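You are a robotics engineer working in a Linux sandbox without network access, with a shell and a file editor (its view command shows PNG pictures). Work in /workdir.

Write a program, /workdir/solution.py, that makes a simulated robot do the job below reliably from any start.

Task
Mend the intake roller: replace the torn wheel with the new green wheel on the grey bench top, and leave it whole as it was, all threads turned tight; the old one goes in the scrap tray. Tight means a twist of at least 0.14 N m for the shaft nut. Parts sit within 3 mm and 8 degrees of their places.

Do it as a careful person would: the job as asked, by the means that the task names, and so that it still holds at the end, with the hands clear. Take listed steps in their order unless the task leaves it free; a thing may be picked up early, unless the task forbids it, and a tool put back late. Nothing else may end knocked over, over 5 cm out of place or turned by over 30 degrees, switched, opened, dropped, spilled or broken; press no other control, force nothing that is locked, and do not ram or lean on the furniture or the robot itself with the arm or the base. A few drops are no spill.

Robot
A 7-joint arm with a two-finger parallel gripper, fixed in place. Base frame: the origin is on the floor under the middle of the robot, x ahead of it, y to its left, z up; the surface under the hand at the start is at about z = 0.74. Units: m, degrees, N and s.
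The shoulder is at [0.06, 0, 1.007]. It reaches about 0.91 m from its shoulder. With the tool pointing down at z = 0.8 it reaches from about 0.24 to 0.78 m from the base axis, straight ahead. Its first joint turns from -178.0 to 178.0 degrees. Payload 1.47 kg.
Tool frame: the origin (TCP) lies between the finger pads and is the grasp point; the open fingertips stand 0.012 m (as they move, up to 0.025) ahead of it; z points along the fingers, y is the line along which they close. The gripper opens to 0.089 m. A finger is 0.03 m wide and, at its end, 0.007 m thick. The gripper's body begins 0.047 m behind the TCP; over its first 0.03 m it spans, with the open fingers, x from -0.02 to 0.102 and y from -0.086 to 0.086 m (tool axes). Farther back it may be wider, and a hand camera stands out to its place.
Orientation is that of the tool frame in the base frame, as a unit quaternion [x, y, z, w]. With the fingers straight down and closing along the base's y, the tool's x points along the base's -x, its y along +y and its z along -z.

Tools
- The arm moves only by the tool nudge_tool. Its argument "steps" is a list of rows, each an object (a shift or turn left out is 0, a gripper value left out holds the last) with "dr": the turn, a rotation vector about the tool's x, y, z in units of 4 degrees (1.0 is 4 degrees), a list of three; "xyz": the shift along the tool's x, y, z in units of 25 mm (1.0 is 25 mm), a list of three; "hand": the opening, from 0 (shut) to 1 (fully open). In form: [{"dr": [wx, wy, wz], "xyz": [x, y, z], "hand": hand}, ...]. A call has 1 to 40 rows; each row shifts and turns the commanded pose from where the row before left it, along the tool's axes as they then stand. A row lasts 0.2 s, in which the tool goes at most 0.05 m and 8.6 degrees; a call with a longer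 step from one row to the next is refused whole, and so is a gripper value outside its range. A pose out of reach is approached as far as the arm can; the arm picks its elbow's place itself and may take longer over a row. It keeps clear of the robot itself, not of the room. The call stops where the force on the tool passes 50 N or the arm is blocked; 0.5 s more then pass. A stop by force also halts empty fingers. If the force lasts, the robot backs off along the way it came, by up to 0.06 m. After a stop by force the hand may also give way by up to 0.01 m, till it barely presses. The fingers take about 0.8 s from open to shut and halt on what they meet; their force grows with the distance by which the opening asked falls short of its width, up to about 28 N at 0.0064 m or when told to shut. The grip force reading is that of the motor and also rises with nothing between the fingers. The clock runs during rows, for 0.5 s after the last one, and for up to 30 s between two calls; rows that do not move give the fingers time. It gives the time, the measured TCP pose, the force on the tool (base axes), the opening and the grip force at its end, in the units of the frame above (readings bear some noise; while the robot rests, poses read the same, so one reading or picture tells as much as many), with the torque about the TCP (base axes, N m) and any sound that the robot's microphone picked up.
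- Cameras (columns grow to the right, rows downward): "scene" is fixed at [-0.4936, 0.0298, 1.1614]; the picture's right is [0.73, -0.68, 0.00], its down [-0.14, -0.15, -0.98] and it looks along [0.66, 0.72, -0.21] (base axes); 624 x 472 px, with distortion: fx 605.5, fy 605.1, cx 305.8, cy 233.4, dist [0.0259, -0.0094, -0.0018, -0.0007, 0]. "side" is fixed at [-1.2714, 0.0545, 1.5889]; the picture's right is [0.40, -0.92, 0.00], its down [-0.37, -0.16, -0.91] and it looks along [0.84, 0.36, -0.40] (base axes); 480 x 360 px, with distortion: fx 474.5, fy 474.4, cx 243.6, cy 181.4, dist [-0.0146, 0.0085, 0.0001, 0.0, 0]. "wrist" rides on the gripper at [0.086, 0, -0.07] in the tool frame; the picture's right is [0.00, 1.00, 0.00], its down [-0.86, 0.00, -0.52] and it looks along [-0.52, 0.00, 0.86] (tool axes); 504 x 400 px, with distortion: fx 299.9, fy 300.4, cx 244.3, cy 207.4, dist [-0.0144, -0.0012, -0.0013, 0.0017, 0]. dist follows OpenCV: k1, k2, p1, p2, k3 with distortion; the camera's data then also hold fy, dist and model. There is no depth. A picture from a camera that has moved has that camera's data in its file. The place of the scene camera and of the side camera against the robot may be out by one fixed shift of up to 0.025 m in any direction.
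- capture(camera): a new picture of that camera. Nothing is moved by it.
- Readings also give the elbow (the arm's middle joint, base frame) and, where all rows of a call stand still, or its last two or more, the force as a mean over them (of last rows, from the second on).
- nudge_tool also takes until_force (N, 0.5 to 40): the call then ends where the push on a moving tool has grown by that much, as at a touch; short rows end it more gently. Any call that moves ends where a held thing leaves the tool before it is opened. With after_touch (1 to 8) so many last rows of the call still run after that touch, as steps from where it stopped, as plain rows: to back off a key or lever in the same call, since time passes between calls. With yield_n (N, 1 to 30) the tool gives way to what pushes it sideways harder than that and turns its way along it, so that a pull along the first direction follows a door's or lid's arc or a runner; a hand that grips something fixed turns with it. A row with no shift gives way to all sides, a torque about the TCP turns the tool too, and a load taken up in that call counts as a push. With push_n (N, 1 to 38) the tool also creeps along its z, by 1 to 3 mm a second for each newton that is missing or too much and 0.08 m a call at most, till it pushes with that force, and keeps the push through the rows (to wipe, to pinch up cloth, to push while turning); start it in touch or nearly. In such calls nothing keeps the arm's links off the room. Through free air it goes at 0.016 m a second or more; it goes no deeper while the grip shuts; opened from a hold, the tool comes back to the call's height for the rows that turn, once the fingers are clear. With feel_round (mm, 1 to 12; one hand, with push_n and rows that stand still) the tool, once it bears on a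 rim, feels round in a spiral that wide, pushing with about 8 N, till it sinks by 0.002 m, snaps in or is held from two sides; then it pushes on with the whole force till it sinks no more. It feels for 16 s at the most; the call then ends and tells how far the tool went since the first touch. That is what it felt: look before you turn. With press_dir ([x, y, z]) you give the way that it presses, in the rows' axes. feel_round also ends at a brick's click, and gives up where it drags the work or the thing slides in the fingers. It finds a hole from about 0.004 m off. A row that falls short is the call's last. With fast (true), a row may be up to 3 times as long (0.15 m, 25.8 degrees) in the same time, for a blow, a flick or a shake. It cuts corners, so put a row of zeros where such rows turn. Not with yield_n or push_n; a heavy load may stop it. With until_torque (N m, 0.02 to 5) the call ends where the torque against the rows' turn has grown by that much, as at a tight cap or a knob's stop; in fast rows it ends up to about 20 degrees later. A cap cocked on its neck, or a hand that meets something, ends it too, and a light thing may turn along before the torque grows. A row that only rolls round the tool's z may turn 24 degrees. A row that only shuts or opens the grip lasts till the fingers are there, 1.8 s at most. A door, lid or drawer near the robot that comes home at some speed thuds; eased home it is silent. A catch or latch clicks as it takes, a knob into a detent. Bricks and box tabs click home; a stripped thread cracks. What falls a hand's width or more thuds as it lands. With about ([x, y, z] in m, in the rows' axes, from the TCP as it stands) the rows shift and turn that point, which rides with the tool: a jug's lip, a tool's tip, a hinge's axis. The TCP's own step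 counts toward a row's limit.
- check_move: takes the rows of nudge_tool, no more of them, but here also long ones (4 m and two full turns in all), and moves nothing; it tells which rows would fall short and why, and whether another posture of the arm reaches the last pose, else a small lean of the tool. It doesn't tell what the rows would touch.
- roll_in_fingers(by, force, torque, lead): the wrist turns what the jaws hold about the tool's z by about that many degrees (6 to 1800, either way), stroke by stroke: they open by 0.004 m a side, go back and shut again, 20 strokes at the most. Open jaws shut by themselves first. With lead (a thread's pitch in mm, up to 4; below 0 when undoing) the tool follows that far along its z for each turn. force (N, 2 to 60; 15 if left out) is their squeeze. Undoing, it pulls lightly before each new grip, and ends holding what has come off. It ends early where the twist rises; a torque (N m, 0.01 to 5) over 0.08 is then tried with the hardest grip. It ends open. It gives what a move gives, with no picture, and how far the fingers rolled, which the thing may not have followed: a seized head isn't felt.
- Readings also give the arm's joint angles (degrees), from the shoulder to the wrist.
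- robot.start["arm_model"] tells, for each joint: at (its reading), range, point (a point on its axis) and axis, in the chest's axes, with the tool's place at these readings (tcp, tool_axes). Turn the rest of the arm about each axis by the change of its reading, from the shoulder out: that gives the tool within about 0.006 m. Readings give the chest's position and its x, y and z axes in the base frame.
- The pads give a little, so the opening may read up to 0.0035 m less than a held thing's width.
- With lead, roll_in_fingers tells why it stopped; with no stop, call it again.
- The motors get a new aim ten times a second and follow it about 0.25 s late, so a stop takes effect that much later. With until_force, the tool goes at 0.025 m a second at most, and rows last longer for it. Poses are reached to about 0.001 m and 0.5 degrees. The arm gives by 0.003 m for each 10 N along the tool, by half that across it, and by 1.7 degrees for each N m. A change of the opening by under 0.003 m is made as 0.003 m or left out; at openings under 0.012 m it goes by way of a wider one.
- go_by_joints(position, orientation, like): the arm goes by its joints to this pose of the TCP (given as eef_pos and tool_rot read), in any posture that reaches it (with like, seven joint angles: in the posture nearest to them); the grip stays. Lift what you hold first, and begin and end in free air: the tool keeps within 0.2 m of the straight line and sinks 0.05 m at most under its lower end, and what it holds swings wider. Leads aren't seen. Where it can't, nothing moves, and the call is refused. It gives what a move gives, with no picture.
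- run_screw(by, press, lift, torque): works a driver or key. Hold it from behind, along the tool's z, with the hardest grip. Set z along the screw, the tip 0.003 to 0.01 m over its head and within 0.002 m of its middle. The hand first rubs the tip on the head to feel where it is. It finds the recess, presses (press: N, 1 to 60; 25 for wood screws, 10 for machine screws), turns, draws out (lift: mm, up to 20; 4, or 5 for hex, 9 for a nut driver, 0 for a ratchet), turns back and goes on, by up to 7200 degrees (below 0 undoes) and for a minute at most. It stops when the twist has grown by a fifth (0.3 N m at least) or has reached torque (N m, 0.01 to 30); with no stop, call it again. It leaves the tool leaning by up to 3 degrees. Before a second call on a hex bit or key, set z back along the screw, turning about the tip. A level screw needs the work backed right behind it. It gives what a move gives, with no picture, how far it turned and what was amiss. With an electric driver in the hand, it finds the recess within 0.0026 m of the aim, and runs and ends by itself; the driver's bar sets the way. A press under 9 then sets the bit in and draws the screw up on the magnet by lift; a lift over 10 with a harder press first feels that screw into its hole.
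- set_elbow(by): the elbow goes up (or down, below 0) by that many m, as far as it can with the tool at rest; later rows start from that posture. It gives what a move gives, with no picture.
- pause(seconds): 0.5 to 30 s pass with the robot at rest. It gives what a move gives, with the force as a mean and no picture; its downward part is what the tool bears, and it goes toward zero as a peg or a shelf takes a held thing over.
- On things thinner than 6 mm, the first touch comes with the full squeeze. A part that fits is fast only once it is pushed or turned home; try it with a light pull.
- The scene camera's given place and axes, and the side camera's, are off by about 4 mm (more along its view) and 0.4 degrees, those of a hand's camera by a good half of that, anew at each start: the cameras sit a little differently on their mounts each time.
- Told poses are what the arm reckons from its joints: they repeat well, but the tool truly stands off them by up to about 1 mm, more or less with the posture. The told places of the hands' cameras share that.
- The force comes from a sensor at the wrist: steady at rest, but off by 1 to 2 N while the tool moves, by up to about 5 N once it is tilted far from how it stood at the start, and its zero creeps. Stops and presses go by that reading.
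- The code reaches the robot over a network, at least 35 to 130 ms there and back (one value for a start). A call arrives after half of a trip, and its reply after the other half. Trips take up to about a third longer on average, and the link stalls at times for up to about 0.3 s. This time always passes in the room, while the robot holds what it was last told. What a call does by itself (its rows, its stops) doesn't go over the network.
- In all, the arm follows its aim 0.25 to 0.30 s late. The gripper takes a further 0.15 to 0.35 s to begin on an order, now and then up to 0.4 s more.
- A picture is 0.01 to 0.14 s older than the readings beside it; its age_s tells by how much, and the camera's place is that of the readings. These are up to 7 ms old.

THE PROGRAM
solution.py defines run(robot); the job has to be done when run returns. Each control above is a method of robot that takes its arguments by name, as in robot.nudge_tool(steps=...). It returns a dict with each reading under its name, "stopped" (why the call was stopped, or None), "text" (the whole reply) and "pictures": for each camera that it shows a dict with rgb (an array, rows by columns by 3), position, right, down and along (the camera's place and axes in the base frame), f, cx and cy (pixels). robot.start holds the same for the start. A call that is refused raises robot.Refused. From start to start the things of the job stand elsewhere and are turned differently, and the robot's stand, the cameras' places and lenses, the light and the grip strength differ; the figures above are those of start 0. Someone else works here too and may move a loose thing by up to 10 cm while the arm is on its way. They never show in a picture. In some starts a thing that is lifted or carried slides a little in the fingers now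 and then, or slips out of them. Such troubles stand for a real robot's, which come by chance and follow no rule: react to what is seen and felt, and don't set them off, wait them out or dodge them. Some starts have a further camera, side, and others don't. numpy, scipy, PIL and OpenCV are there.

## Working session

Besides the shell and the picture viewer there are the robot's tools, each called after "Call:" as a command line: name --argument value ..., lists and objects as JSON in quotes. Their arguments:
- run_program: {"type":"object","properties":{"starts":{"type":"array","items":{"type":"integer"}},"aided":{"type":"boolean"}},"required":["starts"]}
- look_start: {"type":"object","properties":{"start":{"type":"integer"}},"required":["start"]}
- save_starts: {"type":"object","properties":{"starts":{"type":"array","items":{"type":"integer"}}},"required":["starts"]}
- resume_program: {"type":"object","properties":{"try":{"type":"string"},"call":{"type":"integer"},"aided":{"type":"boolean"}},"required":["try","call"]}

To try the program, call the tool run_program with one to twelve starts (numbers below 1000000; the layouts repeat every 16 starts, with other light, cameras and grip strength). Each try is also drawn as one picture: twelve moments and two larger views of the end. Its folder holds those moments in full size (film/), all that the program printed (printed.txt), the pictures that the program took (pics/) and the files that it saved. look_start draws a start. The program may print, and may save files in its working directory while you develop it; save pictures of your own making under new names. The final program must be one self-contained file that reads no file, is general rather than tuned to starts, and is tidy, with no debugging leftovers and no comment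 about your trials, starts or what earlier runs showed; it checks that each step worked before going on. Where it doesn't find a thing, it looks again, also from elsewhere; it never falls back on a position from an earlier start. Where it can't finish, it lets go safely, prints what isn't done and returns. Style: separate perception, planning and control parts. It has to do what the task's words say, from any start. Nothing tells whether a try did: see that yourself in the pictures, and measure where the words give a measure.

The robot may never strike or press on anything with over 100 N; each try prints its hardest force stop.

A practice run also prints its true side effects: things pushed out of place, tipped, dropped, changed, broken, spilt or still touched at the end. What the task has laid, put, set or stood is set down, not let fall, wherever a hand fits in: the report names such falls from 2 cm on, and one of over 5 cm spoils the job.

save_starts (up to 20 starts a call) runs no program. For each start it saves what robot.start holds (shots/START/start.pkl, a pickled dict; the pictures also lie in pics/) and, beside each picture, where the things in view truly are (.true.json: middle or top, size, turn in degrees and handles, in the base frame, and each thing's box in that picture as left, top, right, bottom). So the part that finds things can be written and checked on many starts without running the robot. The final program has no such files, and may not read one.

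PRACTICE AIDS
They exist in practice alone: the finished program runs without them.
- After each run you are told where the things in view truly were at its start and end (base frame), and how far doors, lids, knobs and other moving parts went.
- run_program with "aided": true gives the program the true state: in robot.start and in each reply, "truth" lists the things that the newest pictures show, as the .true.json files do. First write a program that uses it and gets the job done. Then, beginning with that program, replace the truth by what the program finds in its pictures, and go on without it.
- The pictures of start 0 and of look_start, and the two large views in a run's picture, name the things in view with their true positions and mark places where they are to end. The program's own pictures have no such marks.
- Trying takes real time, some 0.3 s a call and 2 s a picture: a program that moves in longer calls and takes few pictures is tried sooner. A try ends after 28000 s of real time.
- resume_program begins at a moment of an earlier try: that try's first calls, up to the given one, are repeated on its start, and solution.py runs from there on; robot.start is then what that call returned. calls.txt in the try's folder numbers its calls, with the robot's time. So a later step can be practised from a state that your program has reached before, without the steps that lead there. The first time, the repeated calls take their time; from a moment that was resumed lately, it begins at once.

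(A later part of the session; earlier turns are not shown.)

```bash
cd /workdir && cat src/a_geometry.py src/b_view.py
```

```text
"""Mend the intake roller: swap its torn wheel for the new one and rebuild it.

The nut and the parts above the torn wheel are taken off and set down on free
bench, the torn wheel is laid in the scrap tray, and the stack is built up again
with the new wheel before the nut is turned tight.

Layout of this file: geometry and models, perception, planning, control, the job.
Units are m, degrees, N and s; places are in the base frame unless said otherwise.
"""
import itertools
from dataclasses import dataclass
from functools import partial

import cv2
import numpy as np
from scipy import ndimage
from scipy.optimize import least_squares
from scipy.spatial import ConvexHull
from scipy.spatial.distance import cdist
from scipy.spatial.transform import Rotation

# ======================================================================
# Geometry and models
# ======================================================================

X, Y, UP = np.eye(3)
LEVEL = np.array([1.0, 1.0, 0.0])
SHOULDER = np.array([0.06, 0.0, 1.007])
NOMINAL_BENCH = 0.74


def turn(degrees):
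    """Rotation matrix of a rotation vector given in degrees."""
    return Rotation.from_rotvec(np.radians(degrees)).as_matrix()


def turn_of(matrix):
    return np.degrees(Rotation.from_matrix(matrix).as_rotvec())


def swing(source, target):
    """The shortest rotation that takes one unit vector to another."""
    axis = np.cross(source, target)
    size = np.linalg.norm(axis)
    if size < 1e-9:
        return np.eye(3)
    return turn(axis / size * np.degrees(np.arctan2(size, source @ target)))


def angle_between(first, second):
    return np.degrees(np.arctan2(np.linalg.norm(np.cross(first, second)), first @ second))


def wrap(angle, period=360.0):
    return (angle + period / 2) % period - period / 2


def heading(azimuth):
    return np.array([np.cos(np.radians(azimuth)), np.sin(np.radians(azimuth)), 0.0])


def azimuth_of(vector):
    return np.degrees(np.arctan2(vector[1], vector[0]))


def bearing(point):
    """Azimuth of a point as seen from the shoulder."""
    return azimuth_of(point - SHOULDER)


def span(first, second):
    """Level distance between two points."""
    return np.linalg.norm((np.asarray(first) - second)[..., :2], axis=-1)


def at_height(point, z):
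    return np.array([point[0], point[1], z])


@dataclass(frozen=True, eq=False)
class Pose:
    """A frame: its origin p and its axes as the columns of R."""
    p: np.ndarray
    R: np.ndarray

    @staticmethod
    def upright(point, yaw=0.0):
        return Pose(np.array(point, float), turn(UP * yaw))

    def __matmul__(self, other):
        return Pose(self.p + self.R @ other.p, self.R @ other.R)

    def inverse(self):
        return Pose(-self.R.T @ self.p, self.R.T)

    def outward(self, points):
        return points @ self.R.T + self.p

    def inward(self, points):
        return (points - self.p) @ self.R

    def shifted(self, shift):
        return Pose(self.p + shift, self.R)

    def at_height(self, z):
        return Pose(at_height(self.p, z), self.R)

    def turned(self, rotation, about):
        return Pose(about + rotation @ (self.p - about), rotation @ self.R)

    @property
    def axis(self):
        return self.R[:, 2]

    @property
    def yaw(self):
        return azimuth_of(self.R[:, 0])


def circle(radius, count):
    """Points and outward normals round a circle."""
    angles = (np.arange(count) + 0.5) * 2 * np.pi / count
    normals = np.column_stack([np.cos(angles), np.sin(angles)])
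    return radius * normals, normals


def segment(start, end, count):
    """Points along a line, short of its ends, with normals to its right."""
    start, end = np.asarray(start), np.asarray(end)
    along = (end - start) / np.linalg.norm(end - start)
    shares = (np.arange(count) + 1.0) / (count + 1)
    return start + shares[:, None] * (end - start), np.tile([along[1], -along[0]], (count, 1))


def polygon(corners, count):
    return join([segment(a, b, count) for a, b in zip(corners, np.roll(corners, -1, axis=0))])


def join(outlines):
    return tuple(np.concatenate(column) for column in zip(*outlines))


def hollow(outline):
    return outline[0], -outline[1]


class Prism:
    """A flat outline drawn out along z, with its origin in the middle of its foot.

    The outlines' normals point away from the material, and `solid` tells where
    the material is. The edge points are those of both ends and, on a round prism,
    those of the mantle, which show as its silhouette.
    """
    MANTLE_LINES = 48

    def __init__(self, colour, radius, height, solid, outlines, bottom=0.0, bevel=0.0007, is_round=True):
        self.colour, self.radius, self.height, self.solid, self.is_round = colour, radius, height, solid, is_round
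        self.slab = (bottom + 1.5 * bevel, height - 1.5 * bevel)
        self.middle = UP * height / 2
        rings = [(join(outlines), z, False) for z in (height - bevel, bottom + bevel)]
        if is_round:
            rings += [(circle(radius, self.MANTLE_LINES), z, True) for z in np.linspace(bottom, height, 11)[1:-1]]
        self.points = np.concatenate([np.insert(ring[0], 2, z, axis=1) for ring, z, _ in rings])
        self.normals = np.concatenate([np.insert(ring[1], 2, 0, axis=1) for ring, _, _ in rings])
        self.mantle = np.concatenate([np.full(len(ring[0]), flag) for ring, _, flag in rings])
        self.tangents = np.where(self.mantle[:, None], UP, np.cross(UP, self.normals))

    @property
    def width(self):
        return 2 * self.radius

    def hides(self, points, eye):
        """Which points (own frame) have material between them and the eye."""
        rays = eye - points
        rays /= np.linalg.norm(rays, axis=1, keepdims=True)
        rise = np.where(np.abs(rays[:, 2]) < 1e-6, 1e-6, rays[:, 2])
        ends = np.sort((np.array(self.slab) - points[:, 2:]) / rise[:, None], axis=1)
        nearest = np.sum((self.middle - points) * rays, axis=1)
        size = np.hypot(self.radius, self.height / 2)
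        first = np.maximum(ends[:, 0], np.maximum(nearest - size, 0.0))
        last = np.minimum(ends[:, 1], nearest + size)
        steps = first[:, None] + (last - first)[:, None] * np.linspace(0, 1, 14) ** 1.5
        track = points[:, None, :2] + steps[..., None] * rays[:, None, :2]
        return (last > first) & self.solid(track).any(axis=1)


HEX_BORE = 0.0067       # half the bore's width across its flats; a flat faces each part's x
HEX_FACES = np.array([heading(60 * k)[:2] for k in range(6)])
HEX_OUTLINE = hollow(polygon([heading(60 * k + 30)[:2] * HEX_BORE / np.cos(np.pi / 6)
                              for k in range(6)], 5))


def outside_hex(xy):
    return (xy @ HEX_FACES.T).max(axis=-1) > HEX_BORE


def hex_ring(colour, radius, height, bevel=0.0007):
    return Prism(colour, radius, height,
                 lambda xy: (np.linalg.norm(xy, axis=-1) < radius) & outside_hex(xy),
                 [circle(radius, 48), HEX_OUTLINE], bevel=bevel)


def spoked_wheel(colour):
    tyre, rim, hub, half_spoke = 0.0254, 0.0217, 0.0105, 0.0011
    spokes = [(heading(60 * k + 2.7)[:2] * hub, heading(60 * k + 21.9)[:2] * rim) for k in range(6)]
    sides = [segment(root, tip, 1)[1][0] for root, tip in spokes]

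    def solid(xy):
        radius = np.linalg.norm(xy, axis=-1)
        filled = (radius > rim) | (radius < hub)
        for (root, tip), side in zip(spokes, sides):
            filled |= (np.abs((xy - root) @ side) < half_spoke) & (xy @ (tip - root) > 0)
        return filled & (radius < tyre) & outside_hex(xy)

    flanks = []
    for (root, tip), side in zip(spokes, sides):
        shift = side * half_spoke
        flanks += [segment(root + shift, tip + shift, 4), segment(tip - shift, root - shift, 4)]
    return Prism(colour, tyre, 0.022, solid,
                 [circle(tyre, 66), hollow(circle(rim, 54)), circle(hub, 24), HEX_OUTLINE, *flanks])


class Tube(Prism):
    def __init__(self, colour, radius, bore, height, bottom=0.0):
        super().__init__(colour, radius, height,
                         lambda xy: np.abs(np.linalg.norm(xy, axis=-1) - (radius + bore) / 2) < (radius - bore) / 2,
                         [circle(radius, 48), hollow(circle(bore, 24))], bottom, bevel=0.0005)


class KnurledNut(Tube):
    """A disc on a narrower neck."""

    def __init__(self):
        super().__init__("brass", 0.0137, 0.0045, 0.015, bottom=0.005)
        self.neck = Tube("brass", 0.0078, 0.0045, 0.0055)
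        is_edge = np.linalg.norm(np.concatenate([self.points, self.neck.points]) - UP * 0.005, axis=1) > 0.005
        for name in ("points", "normals", "mantle", "tangents"):
            setattr(self, name, np.concatenate([getattr(self, name), getattr(self.neck, name)])[is_edge])

    def hides(self, points, eye):
        return super().hides(points, eye) | self.neck.hides(points, eye)


def block(colour, half_x, half_y, height, wall=np.inf):
    def solid(xy):
        depth = ([half_x, half_y] - np.abs(xy)).min(axis=-1)
        return (depth > 0) & (depth < wall)

    corners = np.array([[1, -1], [1, 1], [-1, 1], [-1, -1]]) * [half_x, half_y]
    return Prism(colour, np.hypot(half_x, half_y), height, solid, [polygon(corners, 24)], is_round=False)


WHEEL = spoked_wheel("green")
TORN_WHEEL = spoked_wheel("dark")
SPACER = hex_ring("dull", 0.0105, 0.020, bevel=0.0001)
COLLAR = hex_ring("blue", 0.014, 0.012)
PULLEY = hex_ring("dark", 0.020, 0.016)
NUT = KnurledNut()
PLATE = block("red", 0.0602, 0.042, 0.006)
BOSS = block("red", 0.024, 0.020, 0.030)
TRAY = block("gold", 0.065, 0.065, 0.040, wall=0.004)
TRAY_FLOOR = 0.004
FLOORS = {PLATE: PLATE.height, TRAY: TRAY_FLOOR}    # what a part can lie on besides the bench
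TWO_FACED = (WHEEL, TORN_WHEEL, NUT)                # these look different upside down

NAMES = ("pulley", "bottom wheel", "lower spacer", "middle wheel", "upper spacer", "top wheel", "collar", "nut")
STACK = (PULLEY, WHEEL, SPACER, WHEEL, SPACER, WHEEL, COLLAR, NUT)
SEATS = (0.030, 0.046, 0.068, 0.088, 0.110, 0.1295, 0.1512, 0.1651)   # their feet above the bench
HEX_TOP = 0.161         # where the shaft's hexagon gives way to the threaded stud
STUD_TOP = 0.174
SHAFT_RADIUS = 0.0074
SHAFT = Prism("dull", SHAFT_RADIUS, HEX_TOP, lambda xy: ~outside_hex(xy * 1.05), [circle(SHAFT_RADIUS, 12)])
STUD = Prism("dull", 0.004, STUD_TOP, lambda xy: np.linalg.norm(xy, axis=-1) < 0.004, [circle(0.004, 12)])
THREAD_PITCH = 0.00125

WRIST_BACK, WRIST_ASIDE = 0.247, 0.076      # from the TCP to the middle of the wrist, along and across the tool
WRIST_RADIUS = 0.055
FULL_OPENING = 0.089
HALF_FINGER = 0.015


def finger_reach(opening):
    """How far the fingertips stand ahead of the TCP: they swing on links."""
    link, splay = 0.055, 0.0355
    now = splay - (FULL_OPENING - opening) / 2
    return 0.012 + np.sqrt(link ** 2 - now ** 2) - np.sqrt(link ** 2 - splay ** 2)


def finger_boxes(opening):
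    """The fingers and their links as boxes (low and high corner) in the tool frame."""
    tip, pad, knuckle = finger_reach(opening), opening / 2, 0.054 + 0.37 * opening
    left = np.array([[[-0.016, pad, tip - 0.042], [0.016, pad + 0.0075, tip]],
                     [[-0.009, pad, tip - 0.042], [0.009, pad + 0.016, tip - 0.006]],
                     [[-0.015, pad, tip - 0.060], [0.015, pad + 0.028, tip - 0.034]],
                     [[-0.015, 0.020, -0.100], [0.015, knuckle, tip - 0.048]]])
    right = left.copy()
    right[:, :, 1] = -left[:, ::-1, 1]
    return np.concatenate([left, right])


def box_corners(box):
    return np.array(list(itertools.product(*box.T)))


HAND_BOXES = np.array([[[-0.025, -0.050, -0.080], [0.025, 0.050, -0.046]],     # palm
                       [[-0.033, -0.053, -0.125], [0.033, 0.053, -0.080]],     # body
                       [[-0.040, -0.050, -0.290], [0.040, 0.050, -0.125]],     # flange and wrist
                       [[-0.058, -0.018, -0.125], [-0.030, 0.018, -0.085]],    # box on the back
                       [[0.073, -0.015, -0.105], [0.108, 0.015, -0.066]],      # camera
                       [[0.030, -0.008, -0.135], [0.085, 0.008, -0.090]]])     # its bracket
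HAND_CORNERS = np.concatenate([box_corners(box) for box in (*finger_boxes(FULL_OPENING), *HAND_BOXES)])

# ======================================================================
# Perception
# ======================================================================

SURE = 0.26                                 # the least support of a fit that is believed
ROUGHNESS = {NUT: 0.42, TORN_WHEEL: 0.2}    # the support that knurls and tears cost in a view from the side


def grown(mask, pixels):
    """A mask widened by so many pixels, or narrowed if below zero."""
    kernel = cv2.getStructuringElement(cv2.MORPH_ELLIPSE, (2 * abs(pixels) + 1,) * 2)
    return (cv2.dilate if pixels > 0 else cv2.erode)(mask.astype(np.uint8), kernel) > 0


class Picture:
    """The pixels of one picture, its lens, and what is read from them."""

    def __init__(self, data):
        self.rgb = np.asarray(data["rgb"], np.float32)
        self.matrix = np.array([[data["f"], 0, data["cx"]], [0, data.get("fy", data["f"]), data["cy"]], [0, 0, 1]])
        self.distortion = np.array(data.get("dist", np.zeros(5)), float)
        self.smooth = cv2.GaussianBlur(self.rgb, (0, 0), 0.8)
        self.tones = np.sqrt(self.smooth + 12.0)
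        plain = self.smooth[(np.ptp(self.smooth, axis=2) < 0.35 * self.smooth.max(axis=2))
                            & (self.smooth.max(axis=2) > 60)]
        self.balanced = self.smooth / (np.median(plain, axis=0) if len(plain) > 500 else 128.0)
        self.colours = self._name_colours()
        self._flow = self._edge_flow()
        self._blurred_flow = {}

    def _name_colours(self):
        """Masks of the job's colours; the grey of the bench counts as 1."""
        r, g, b = np.moveaxis(self.balanced + 0.03, 2, 0)
        masks = {"green": (g > 1.35 * r) & (g > 1.5 * b),
                 "red": (r > 1.9 * g) & (r > 1.9 * b) & (g < 1.6 * b),
                 "gold": (r > 2.4 * b) & (g > 1.7 * b) & (g > 0.48 * r) & (g < r),
                 "blue": (b > 1.7 * r) & (b > 1.2 * g)}
        masks["brass"] = masks["gold"] | ((r > 1.25 * b) & (g > 1.15 * b) & (g > 0.48 * r) & (g < 1.03 * r) & (r > 1))
        dim = self.balanced.max(axis=2) < 0.7
        masks["dull"] = ~(masks["green"] | masks["blue"] | masks["red"] | ((r > 1.55 * b) & ~dim))
        masks["dark"] = masks["dull"] & dim
        masks["pale"] = masks["dull"] & (self.balanced.min(axis=2) > 0.85)
        return {name: mask.astype(np.float32) for name, mask in masks.items()}

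    def _edge_flow(self):
        """Edge directions as doubled angles, of length 1 on clear edges and 0 on plain or evenly shaded ground."""
        gx = cv2.Sobel(self.tones, cv2.CV_32F, 1, 0, scale=1 / 8)
        gy = cv2.Sobel(self.tones, cv2.CV_32F, 0, 1, scale=1 / 8)
        xx, yy, xy = (gx * gx).mean(axis=2), (gy * gy).mean(axis=2), (gx * gy).mean(axis=2)
        crest = cv2.dilate(xx + yy, np.ones((3, 3), np.uint8))
        broad = sum((cv2.GaussianBlur(slope, (0, 0), 1.5) ** 2).mean(axis=2) for slope in (gx, gy))
        shading = cv2.erode(broad, np.ones((9, 9), np.uint8))
        return np.dstack([xx - yy, 2 * xy]) / (crest + 6 * shading + 0.12 ** 2)[..., None]

    def pixels(self, local):
        """Where points given in the camera's frame appear."""
        depth = np.maximum(local[..., 2], 1e-3)
        x, y = np.clip(local[..., 0] / depth, -2, 2), np.clip(local[..., 1] / depth, -2, 2)
        k1, k2, p1, p2, k3 = self.distortion
        r = x * x + y * y
        gain = 1 + r * (k1 + r * (k2 + r * k3))
        u = x * gain + 2 * p1 * x * y + p2 * (r + 2 * x * x)
        v = y * gain + p1 * (r + 2 * y * y) + 2 * p2 * x * y
        return np.stack([u, v], axis=-1) * np.diag(self.matrix)[:2] + self.matrix[:2, 2]

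    def rays(self, pixels):
        flat = cv2.undistortPoints(np.asarray(pixels, float).reshape(-1, 1, 2), self.matrix, self.distortion)
        return np.column_stack([flat[:, 0], np.ones(len(flat))])

    def contains(self, pixels, margin=3):
        limits = np.array(self.rgb.shape[1::-1]) - 1 - margin
        return ((pixels >= margin) & (pixels <= limits)).all(axis=-1)

    @staticmethod
    def sample(layer, pixels):
        """Values of a picture layer at an array of pixels; 0 outside it."""
        where = [pixels[..., 1], pixels[..., 0]]
        if layer.ndim == 2:
            return ndimage.map_coordinates(layer, where, order=1)
        return np.stack([ndimage.map_coordinates(layer[..., k], where, order=1)
                         for k in range(layer.shape[2])], axis=-1)

    def agreement(self, pixels, normals, blur):
        """From -1 to 1: how well edges near these pixels run across the given normals."""
        if blur not in self._blurred_flow:
            self._blurred_flow[blur] = cv2.GaussianBlur(self._flow, (0, 0), blur)
        flow = self.sample(self._blurred_flow[blur], pixels)
        nx, ny = normals[..., 0], normals[..., 1]
        return flow[..., 0] * (nx * nx - ny * ny) + flow[..., 1] * 2 * nx * ny

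    def nearest_edges(self, pixels, normals, reach, by_colour):
        """Offsets along the normals to the nearest clear edge, and weights for them.

        With by_colour a change of brightness alone, as at a shadow, is no edge.
        """
        step = 0.5
        offsets = np.arange(-reach - 1.0, reach + 1.01, step)
        profile = self.sample(self.smooth, pixels[:, None] + offsets[:, None] * normals[:, None])
        if by_colour:
            profile = profile - profile.min(axis=2, keepdims=True)
        slope = np.sqrt(((profile[:, 2:] - profile[:, :-2]) ** 2).mean(axis=2))
        before, middle, after, offsets = slope[:, :-2], slope[:, 1:-1], slope[:, 2:], offsets[2:-2]
        merit = middle * ((middle >= before) & (middle >= after)) * np.exp(-(offsets / reach) ** 2)
        best = np.arange(len(pixels)), merit.argmax(axis=1)
        bend = np.minimum(before[best] - 2 * middle[best] + after[best], -1e-6)
        fraction = np.clip((before[best] - after[best]) / (2 * bend), -0.5, 0.5)
        return offsets[best[1]] + step * fraction, merit[best] ** 2 / (merit[best] ** 2 + 8.0 ** 2)


@dataclass(frozen=True, eq=False)
class View:
    """A picture with the camera's pose and, for the wrist camera, the hand's state."""
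    picture: Picture
    camera: Pose
    tool: Pose = None
    opening: float = FULL_OPENING

    def remounted(self, mount):
        return View(self.picture, self.tool @ mount, self.tool, self.opening)

    def project(self, points):
        return self.picture.pixels(self.camera.inward(points))

    def on_level(self, pixels, z):
        """The points at height z that these pixels look at."""
        rays = self.picture.rays(pixels) @ self.camera.R.T
        return self.camera.p + rays * (z - self.camera.p[2]) / np.minimum(rays[:, 2:], -1e-3)

    def shows(self, points, bodies=(), margin=0.0005):
        """Which points lie in the picture and not behind a finger or one of the bodies."""
        shown = self.picture.contains(self.project(points))
        for body in bodies:
            shown &= ~body.shape.hides(body.pose.inward(points), body.pose.inward(self.camera.p))
        if self.tool is not None:
            eye = self.tool.inward(self.camera.p)
            rays = self.tool.inward(points) - eye
            rays[np.abs(rays) < 1e-9] = 1e-9
            for low, high in finger_boxes(self.opening):
                a, b = (low - margin - eye) / rays, (high + margin - eye) / rays
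                enter, leave = np.minimum(a, b).max(axis=-1), np.maximum(a, b).min(axis=-1)
                shown &= ~((enter < leave) & (enter < 1) & (leave > 0))
        return shown

    def share(self, colour, points):
        """The share of the points (last but one axis) that appear in this colour."""
        return self.picture.sample(self.picture.colours[colour], self.project(points)).mean(axis=-1)

    def project_edges(self, points, tangents):
        pixels = self.project(points)
        along = self.project(points + 1e-4 * tangents) - pixels
        along /= np.linalg.norm(along, axis=-1, keepdims=True) + 1e-12
        return pixels, along[..., ::-1] * [1, -1]


def told_camera(data):
    axes = np.column_stack([data["right"], data["down"], data["along"]])
    return Pose(np.array(data["position"], float), Rotation.from_matrix(axes).as_matrix())


@dataclass(frozen=True, eq=False)
class Body:
    shape: Prism
    pose: Pose

    @property
    def middle(self):
        return self.pose.outward(self.shape.middle)

    @property
    def is_flat(self):
        """Whether it rests on an end."""
        return abs(self.pose.axis[2]) > 0.995

    @property
    def is_on_side(self):
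        return abs(self.pose.axis[2]) < 0.15

    def width_along(self, direction):
        along = min(abs(self.pose.axis @ direction), 1.0)
        return self.shape.height * along + self.shape.width * np.sqrt(1 - along ** 2)

    @property
    def foot(self):
        """The point below the middle that is level with the lowest edge."""
        return self.middle - UP * self.width_along(UP) / 2

    def resting_on(self, place):
        return self.moved(place - self.foot)

    def cuts_into(self, other):
        """Tell whether the two could not both be where they are."""
        core = self.middle + 0.7 * (self.pose.outward(self.shape.points) - self.middle)
        local = other.pose.inward(core)
        return np.mean(other.shape.solid(local[:, :2]) & (local[:, 2] > 0) & (local[:, 2] < other.shape.height)) > 0.03

    def flipped(self):
        return self.moved(rotation=self.pose.R[:, 0] * 180)

    def moved(self, shift=(0, 0, 0), rotation=(0, 0, 0)):
        """Turned about its own middle, then shifted."""
        return Body(self.shape, self.pose.turned(turn(rotation), self.middle).shifted(np.asarray(shift)))

    def visible_edges(self, view, others=()):
        """A mask of the shape's edge points that the view can show; of a block, only its silhouette."""
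        shape = self.shape
        sight = self.pose.inward(view.camera.p) - shape.points
        across, facing = np.linalg.norm(sight[:, :2], axis=1), np.sum(sight * shape.normals, axis=1)
        if shape.is_round:
            grazing = np.abs(facing) < across * np.sin(np.pi / shape.MANTLE_LINES)
            mask, hiding = ~shape.mantle | (grazing & (across > 0.7 * np.abs(sight[:, 2]))), {self, *others}
        else:
            mask, hiding = (facing > 0) == (shape.points[:, 2] < shape.height / 2), set(others) - {self}
        mask[mask] = view.shows(self.pose.outward((shape.points + 1e-4 * shape.normals)[mask]), hiding)
        return mask

    def edges(self, mask):
        return self.pose.outward(self.shape.points[mask]), self.shape.tangents[mask] @ self.pose.R.T

    def skin(self, mask):
        """Points just inside these edges."""
        return self.pose.outward((self.shape.points - 0.0012 * self.shape.normals)[mask])


def support(view, body, others=()):
    """From about 0 to 1: how much of the body's outline the picture bears out, in the right colour."""
    mask = body.visible_edges(view, others)
    if mask.sum() < 12:
        return 0.0
    points, tangents = body.edges(mask)
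    pixels, normals = view.project_edges(points, tangents)
    agreement = (view.picture.agreement(pixels, normals, 0.5) @ edge_shares(view, points, normals)).min()
    weight = min(mask.sum() / 40, 1) * colour_weight(view, body.shape, body.skin(mask))
    side_on = np.sin(np.radians(angle_between(body.pose.axis, view.camera.p - body.middle))) ** 2
    return float(agreement * weight / (1 - side_on * ROUGHNESS.get(body.shape, 0.0)))


def edge_shares(view, points, normals):
    """Weights of edge points, in one column for each direction in which an outline has to be borne out.

    Points that fall on one another in the picture share their weight.
    """
    local = view.camera.inward(points)
    flat = local[:, :2] / local[:, 2:] * local[:, 2].mean()
    shares = 1 / np.exp(-cdist(flat, flat, "sqeuclidean") / 0.0015 ** 2).sum(axis=1, keepdims=True)
    directed = shares * (normals @ circle(1, 12)[1][:6].T) ** 2
    return directed / np.maximum(directed.sum(axis=0), 0.25 * shares.sum())


def colour_weight(view, shape, points):
    """1 where at least half of the points show the shape's colour, and less below that."""
    return np.minimum(view.share(shape.colour, points) / 0.5, 1.0)


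def fit_edges(scene, spreads, reaches=(3.0, 2.0, 1.5), others=()):
    """Fit model outlines to picture edges.

    scene(x) lists (view, bodies) for the parameters x, which are expected to lie
    within `spreads` of zero. Edges are sought within each reach (pixels) in turn.
    The other bodies only hide edges.
    """
    spreads = np.asarray(spreads, float)
    x = np.zeros(len(spreads))
    for reach in reaches:
        targets = []
        for view, bodies in scene(x * spreads):
            for body in bodies:
                mask = body.visible_edges(view, [*bodies, *others])
                pixels, normals = view.project_edges(*body.edges(mask))
                offsets, weights = view.picture.nearest_edges(pixels, normals, reach, not body.shape.is_round)
                targets.append((body.shape.points[mask], pixels + offsets[:, None] * normals, normals, weights))

        def misfit(trial, targets=targets, scale=reach / 3):
            placed = [(view, body) for view, bodies in scene(trial * spreads) for body in bodies]
            terms = [trial]
            for (view, body), (points, found, normals, weights) in zip(placed, targets):
                gaps = np.sum((view.project(body.pose.outward(points)) - found) * normals, axis=1)
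                terms.append(np.sign(gaps) * scale * np.sqrt(weights * np.log1p((gaps / scale) ** 2)))
            return np.concatenate(terms)

        x = least_squares(misfit, x, max_nfev=12, ftol=1e-4).x
    return x * spreads
```

```bash
cd /workdir && cat src/c_find.py
```

```text
LOOK_ALIKE = {"green": ["green"], "blue": ["blue"], "gold": ["brass"], "brass": ["gold"],
              "dark": ["dark", "dull"], "dull": ["dark", "dull"]}


def grid(half, step, first=X, second=Y):
    """Offsets on a square grid along two axes."""
    ticks = np.arange(-round(half / step), round(half / step) + 1) * step
    return (ticks[:, None, None] * first + ticks[None, :, None] * second).reshape(-1, 3)


def ring(radius, z, count=16):
    return np.insert(circle(radius, count)[0], 2, z, axis=1)


def blobs(mask, least_area):
    """The connected patches of a mask, each as (mask, area, centre)."""
    count, labels, stats, centres = cv2.connectedComponentsWithStats(mask.astype(np.uint8))
    return [(labels == k, stats[k, cv2.CC_STAT_AREA], centres[k])
            for k in range(1, count) if stats[k, cv2.CC_STAT_AREA] >= least_area]


def silhouette(view, clouds):
    """A mask of the convex outlines of some clouds of points."""
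    mask = np.zeros(view.picture.rgb.shape[:2], np.uint8)
    for points in clouds:
        cv2.fillConvexPoly(mask, cv2.convexHull(np.round(view.project(points)).astype(np.int32)), 1)
    return mask > 0


def covered(view, bodies):
    """A mask of the pixels that show the fingers or one of the bodies."""
    fingers = [view.tool.outward(box_corners(box)) for box in finger_boxes(view.opening)]
    outlines = [body.pose.outward(body.shape.points) for body in bodies]
    return grown(silhouette(view, fingers), 7) | grown(silhouette(view, outlines), 3)


def stack_body(base, index, shape=None):
    return Body(shape or STACK[index], base.shifted(UP * SEATS[index]))


def roller_bodies(base, shapes=STACK):
    """The roller's plate and the given parts on its shaft."""
    return [Body(PLATE, base)] + [stack_body(base, index, shape) for index, shape in enumerate(shapes)]


def spot_roller(view, bench):
    """Rough pose of the whole roller by its colours (red plate, green wheels, gold nut), or None."""
    plate = np.insert(PLATE.points[:96:4, :2], 2, PLATE.height, axis=1)
    nut = ring(0.009, SEATS[-1] + NUT.height - 0.002)
    wheels = np.concatenate([ring(0.0235, seat + 0.018) for seat, shape in zip(SEATS, STACK) if shape is WHEEL])
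    best_score, best = 0.12, None
    for _, _, centre in blobs(grown(view.picture.colours["red"], 2), 120):
        middle = at_height(view.on_level(centre, bench + 0.01)[0], bench)
        if span(middle, SHOULDER) > 0.95:
            continue
        places = (middle + grid(0.07, 0.004))[:, None]
        stack = view.share("gold", places + nut) * np.sqrt(view.share("green", places + wheels))
        for yaw in range(0, 180, 6):
            edge = plate @ turn(UP * yaw).T
            score = stack * (view.share("red", places + edge * [0.87, 0.87, 1])
                             - 0.5 * view.share("red", places + edge * [1.15, 1.15, 1]))
            if score.max() > best_score:
                best_score, best = score.max(), Pose.upright(places[score.argmax(), 0], yaw)
    return best


def fit_roller_and_mount(views, base, mount, reaches):
    """Refine the whole roller's pose together with the camera's place on the hand."""
    def unpack(x):
        return Pose.upright(base.p + x[:3], base.yaw + x[3]), Pose(mount.p + x[4:7], turn(x[7:]) @ mount.R)

    def scene(x):
        trial_base, trial_mount = unpack(x)
        bodies = roller_bodies(trial_base)
        return [(view.remounted(trial_mount), [bodies[0], *bodies[-3:]]) for view in views]

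    return unpack(fit_edges(scene, [0.01] * 3 + [4] + [0.004] * 3 + [0.3] * 3, reaches))


def greenness(views, base, index):
    """The share of a stacked wheel's tyre that looks green."""
    tyre = base.outward(ring(WHEEL.radius + 0.0003, SEATS[index] + WHEEL.height / 2, 36))
    seen = [view.picture.sample(view.picture.colours["green"],
                                view.project(tyre[view.shows(tyre, roller_bodies(base))])) for view in views]
    return np.concatenate(seen).mean()


def shifted_support(view, body, shifts, others):
    """A quick, rough support of a body at each of the shifts."""
    shown = np.flatnonzero(body.visible_edges(view, others))
    if len(shown) < 12:
        return np.zeros(len(shifts))
    shown = shown[::1 + len(shown) // 170]
    points, tangents = body.edges(shown)
    normals = view.project_edges(points, tangents)[1]
    agreement = view.picture.agreement(view.project(points + shifts[:, None]), normals, 1.0)
    return ((agreement @ edge_shares(view, points, normals)).min(axis=1)
            * colour_weight(view, body.shape, body.skin(shown[::3]) + shifts[:, None]))


def best_fit(fits):
    """Of some (body, support) pairs, the one with the most support."""
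    return max(fits, key=lambda entry: entry[1], default=(None, 0.0))


def match(views, guesses, shifts, refine, others=(), tries=3):
    """The best fitting of some guessed bodies, each tried at all shifts, and its mean support in the views."""
    ranked = []
    for body in guesses:
        scores = sum(shifted_support(view, body, shifts, others) for view in views)
        ranked.append((scores.max(), body.moved(shifts[scores.argmax()])))
    ranked.sort(key=lambda entry: -entry[0])
    fitted = [refine(body) for score, body in ranked[:tries] if score > 0]
    return best_fit((body, np.mean([support(view, body, others) for view in views])) for body in fitted)


def likelier(expected, other):
    """Of two fits with their support the expected one, unless the other is clearly better."""
    return other if other[1] > 1.12 * expected[1] else expected


def turned_ways(body):
    """A body turned about its own axis in each way that looks different."""
    if body.shape is NUT:
        return [body]
    if body.pose.axis[2] < 0 and body.shape not in TWO_FACED:
        body = body.flipped()
    return [body.moved(rotation=body.pose.axis * angle) for angle in range(0, 60 if body.shape.is_round else 90, 5)]


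def leaning_ways(body, leans, step=15):
    """A body that rests on an end, leant on the spot by each of these angles toward any side."""
    return [body.moved(rotation=heading(azimuth) * lean).resting_on(body.foot)
            for lean in leans for azimuth in range(0, 360, step)]


def locate_resting(views, guesses, doubt, others=()):
    """Fit a thing at rest, which is within `doubt` of one of the guesses, and give its support."""
    def refine(body):
        def placed(x):
            return body.moved(rotation=x[3:]).resting_on(body.foot + x[:3])
        reaches = (2.5, 1.5) if body.shape.is_round else (16, 8, 3, 1.5)
        rocking = 0.01 if body.is_flat or body.is_on_side else 10
        return placed(fit_edges(lambda x: [(view, [placed(x)]) for view in views],
                                [0.004, 0.004, 0.0003, rocking, rocking, 5], reaches, others))

    pixel = np.linalg.norm(guesses[0].middle - views[-1].camera.p) / views[-1].picture.matrix[0, 0]
    return match(views, guesses, grid(doubt, 1.5 * pixel), refine, others)


def locate_any_way(views, shape, place, doubt, others):
    """Fit a thing near a place, where a part may stand on either end, lie on its side or lean on something."""
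    def fit(guesses, within=doubt):
        return locate_resting(views, guesses, within, others)

    def fit_turned(body, within):
        return best_fit(fit(turned_ways(way), within) for way in [body, body.flipped()][:1 + (shape in TWO_FACED)])

    def fit_leaning(guesses):
        rough = fit(guesses)
        return best_fit([rough, fit_turned(rough[0], 0.002)]) if rough[1] > SURE / 2 else rough

    upright = Body(shape, Pose.upright(place))
    flat = fit_turned(upright, doubt)
    if not shape.is_round:
        return flat
    on_side = fit_leaning(leaning_ways(upright, [90], 8))
    leaning = fit_leaning(leaning_ways(upright, [25, 45, 68, 112, 135, 155] if shape is NUT else [25, 45, 68]))
    propped = fit(leaning_ways(flat[0] or upright, [13], 45))
    return likelier(best_fit([flat, on_side]), best_fit([leaning, propped]))


def locate_on_shaft(view, shape, base, seat, others):
    """Fit a part that is somewhere on the shaft from its seat up, and give its support."""
    def refine(body):
        def placed(x):
            return body.moved(x[:3], x[3:])
        return placed(fit_edges(lambda x: [(view, [placed(x)])], [0.0005, 0.0005, 0.003, 2, 2, 5], (2.5, 1.5), others))

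    guesses = [way for height in np.arange(seat, STUD_TOP + 0.002, 0.003)
               for way in turned_ways(Body(shape, base.shifted(UP * height)))[:1 if height < HEX_TOP - 0.006 else None]]
    return match([view], guesses, grid(0.001, 0.001), refine, others)


def locate_held(view, expected):
    """Fit a part between the pads, where it can only slide and turn in their plane; give its support."""
    across, closing, along = view.tool.R.T

    def refine(body):
        def placed(x):
            return body.moved(view.tool.R @ x[:3], closing * x[3] + body.pose.axis * x[4])
        return placed(fit_edges(lambda x: [(view, [placed(x)])], [0.002, 0.0003, 0.002, 3, 5], (4, 2.5, 1.5)))

    def fit(body, pitches, doubt, step):
        guesses = [body.moved(rotation=body.pose.axis * yaw).moved(rotation=closing * pitch)
                   for yaw in ([0] if body.shape is NUT else range(-30, 30, 6)) for pitch in pitches]
        return match([view], guesses, grid(doubt, step, across, along), refine, tries=2)

    best = likelier(fit(expected, [0], 0.004, 0.0006), fit(expected, range(-42, 43, 7), 0.014, 0.001))
    if expected.shape in TWO_FACED:
        best = likelier(best, fit(expected.flipped(), [0], 0.006, 0.0006))
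    elif abs(expected.shape.height - view.opening) < 0.004:
        by_its_ends = expected.moved(rotation=turn_of(swing(expected.pose.axis, closing)))
        best = likelier(best, fit(by_its_ends, [0], 0.006, 0.0006))
    return best


def is_over(point, block):
    return bool((np.abs(block.pose.inward(point)) < block.shape.points.max(axis=0))[:2].all())


def lies_in(body, tray):
    return is_over(body.middle, tray) and body.foot[2] < tray.pose.p[2] + TRAY.height / 2


def plain_ground(view):
    """A mask of the grey, edgeless pixels."""
    soft = cv2.GaussianBlur(view.picture.balanced, (0, 0), 1.0)
    shade = np.log(soft + 0.25)
    slope = np.hypot(cv2.Sobel(shade, cv2.CV_32F, 1, 0), cv2.Sobel(shade, cv2.CV_32F, 0, 1)) / 8
    marked = (np.ptp(shade, axis=2) > 0.2) | (soft.mean(axis=2) < 0.2) | (np.linalg.norm(slope, axis=2) > 0.045)
    _, labels, stats, _ = cv2.connectedComponentsWithStats(marked.astype(np.uint8))
    specks = stats[labels, cv2.CC_STAT_AREA] < 25
    return grown(grown(~marked | specks, -3), 3)


def likely_patches(view, shape, bench_mask, hidden):
    """The patches of a view that have about the shape's colour."""
    colours = {name: (mask > 0) & ~hidden for name, mask in view.picture.colours.items()}
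    if shape is SPACER:
        masks = [ndimage.binary_fill_holes(grown(grown(colours["pale"] & ~bench_mask, 3), -3))]
    elif shape is TORN_WHEEL:
        masks = [colours["dark"] & ~colours["gold"] & ~bench_mask]
    else:
        masks = [colours["gold"], colours["brass"]] if shape is NUT else [colours[shape.colour]]
    slim = {SPACER: 3, TORN_WHEEL: 5, NUT: 2}.get(shape, 0)
    return [patch for mask in masks for patch in blobs(grown(grown(grown(mask, 3), -3 - slim), slim), 30)]


def is_in_the_open(view, body, others):
    """Tell whether a fitted body has its place to itself, and is mostly in the picture."""
    return (view.shows(body.pose.outward(body.shape.points)).mean() > 0.6
            and not any(body.cuts_into(other) for other in others))


def resting_places(view, pixel, shape, bench_map, known):
    """Where a thing seen at a pixel may have its foot: on the bench, the plate or the tray, or on a part."""
    def place_at(height):
        return at_height(view.on_level(pixel, height + 0.7 * shape.height)[0], height)

    bench = bench_map.centre[2]
    floors = [(body, place_at(bench + FLOORS[body.shape])) for body in known if body.shape in FLOORS]
    places = [place for body, place in floors if is_over(place, body)]
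    if not places and bench_map.may_bear(shape, place_at(bench)):
        places.append(place_at(bench))
    for body in known:
        place = place_at(2 * body.middle[2] - body.foot[2])
        is_low = PLATE.height + 0.001 < place[2] - bench < TRAY.height - 0.001
        if places and is_low and span(place, body.middle) < 0.8 * (body.shape.radius + shape.radius):
            places.append(place)
    return places


def find_loose(view, shape, bench_map, known):
    """All things of this shape that lie about in a view from above, other than the known bodies."""
    hidden = covered(view, [body for body in known if body.shape.colour in LOOK_ALIKE[shape.colour]
                            or (span(body.middle, bench_map.centre) < 0.01 and body.shape is not PLATE)])
    found = []
    for _, area, centre in likely_patches(view, shape, bench_map.mask(view), hidden):
        places = resting_places(view, centre, shape, bench_map, known)
        if not places or any(span(places[0], body.middle) < shape.radius for body, _ in found):
            continue
        pixel = view.camera.inward(places[0])[2] / view.picture.matrix[0, 0]
        if 0.22 < area * pixel ** 2 / (np.pi * shape.radius ** 2) < (4.0 if shape is SPACER else 2.5):
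            body, score = best_fit(locate_any_way([view], shape, place, max(0.012, 0.5 * shape.radius), known)
                                   for place in places)
            if score > SURE and is_in_the_open(view, body, known):
                found.append((body, score))
    return found


class BenchMap:
    """Where round the roller the bench has been seen to be bare."""
    CELL, HALF = 0.005, 0.6

    def __init__(self, centre):
        self.centre = centre
        self.places = centre + grid(self.HALF, self.CELL)
        self.size = (round(np.sqrt(len(self.places))),) * 2
        self.bare = np.zeros(len(self.places), bool)
        self.once_bare = np.zeros(len(self.places), bool)
        self.taken = np.zeros(len(self.places), bool)
        self.fixtures = np.zeros(len(self.places), bool)
        self.first_views = []
        self._bound_open_space()

    def _bound_open_space(self):
        """No wall can stand between the robot, the roller and the bench that has been seen."""
        ground = np.concatenate([self.places[self.once_bare], ring(0.3, 0), self.centre + ring(0.32, 0)])
        self.bounds = ConvexHull(ground[:, :2]).equations

    def is_clear_of_walls(self, pose):
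        return (pose.outward(HAND_CORNERS)[:, :2] @ self.bounds[:, :2].T + self.bounds[:, 2]).max() < 0

    def mask(self, view):
        """The pixels of a view that show bare bench: plain ground that joins bench already known."""
        seeds = self.places[self.bare | ((span(self.places, self.centre) < 0.11) & ~self.taken)]
        pixels = np.round(view.project(seeds[view.shows(seeds)])).astype(int)
        mask = np.zeros(view.picture.rgb.shape[:2], bool)
        cell = (self.CELL * view.picture.matrix[0, 0] / (view.camera.p[2] - self.centre[2])) ** 2
        patches = [(patch[pixels[:, 1], pixels[:, 0]].sum(), patch, area)
                   for patch, area, _ in blobs(plain_ground(view), 200)]
        most = max((hits for hits, _, _ in patches), default=0)
        for hits, patch, area in patches:
            if hits > 20 and (hits == most or hits * cell > 0.5 * area):
                mask |= patch
        return mask

    def update(self, view, bodies):
        """Enter what a view shows; bench hidden by the known bodies stays as it was."""
        pixels = view.project(self.places)
        hidden = view.picture.sample(grown(covered(view, bodies), 6).astype(np.float32), pixels) > 0
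        bare = view.picture.sample(self.mask(view).astype(np.float32), pixels) > 0.5
        seen = view.picture.contains(pixels, 6) & (bare | ~hidden)
        self.bare[seen], self.taken[seen] = bare[seen], ~bare[seen]
        self.fixtures &= ~self.bare
        self.once_bare |= self.bare
        self._bound_open_space()

    def _apart_from(self, bodies):
        return np.all([span(self.places, body.middle) > body.shape.radius + 0.02 for body in bodies], axis=0)

    def note_fixtures(self, bodies, views):
        """Take all that is not bare now, other than these bodies, as no part of the job."""
        self.fixtures, self.first_views = self.taken & self._apart_from(bodies), views

    def may_bear(self, shape, place):
        """Tell whether a thing seen at this place can be one of the job's: on the bench, and no part of a fixture."""
        distance = span(self.places, place)
        if span(place, SHOULDER) > 0.88 or not self.once_bare[distance < shape.radius + 0.015].any():
            return False
        fixed = self.fixtures[distance < 0.012]
        if shape in (SPACER, TORN_WHEEL):
            return 2 * fixed.sum() < len(fixed)
        patch = place + np.concatenate([ring(0.006, z) for z in (0.01, 0.02)])
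        was_gold = any(view.share("gold", patch) > 0.5 for view in self.first_views)
        return not (fixed.any() if was_gold else fixed.all())

    def _beyond_front_edge(self):
        """The places that have bench between them and the robot."""
        radius, sector = span(self.places, SHOULDER), (azimuth_of((self.places - SHOULDER).T) // 4).astype(int)
        front = np.full(90, 0.6)
        np.minimum.at(front, sector[self.once_bare], radius[self.once_bare])
        return radius > front[sector] + 0.04

    def clutter(self, bodies):
        """Points on whatever takes up the bench besides these bodies; it is taken to rise steeply from its rim."""
        other = self._apart_from(bodies) & ~self.bare
        taken = grown(grown((self.taken & other).reshape(self.size), -2), 2).ravel()
        depth = ndimage.distance_transform_edt(other.reshape(self.size)).ravel() * self.CELL
        return (self.places + UP * (0.02 + 2 * depth[:, None]))[taken & self._beyond_front_edge() & (depth < 0.12)]

    def room(self):
        """For each place, the radius of bare bench round it."""
        return ndimage.distance_transform_edt(self.bare.reshape(self.size)).ravel() * self.CELL
```

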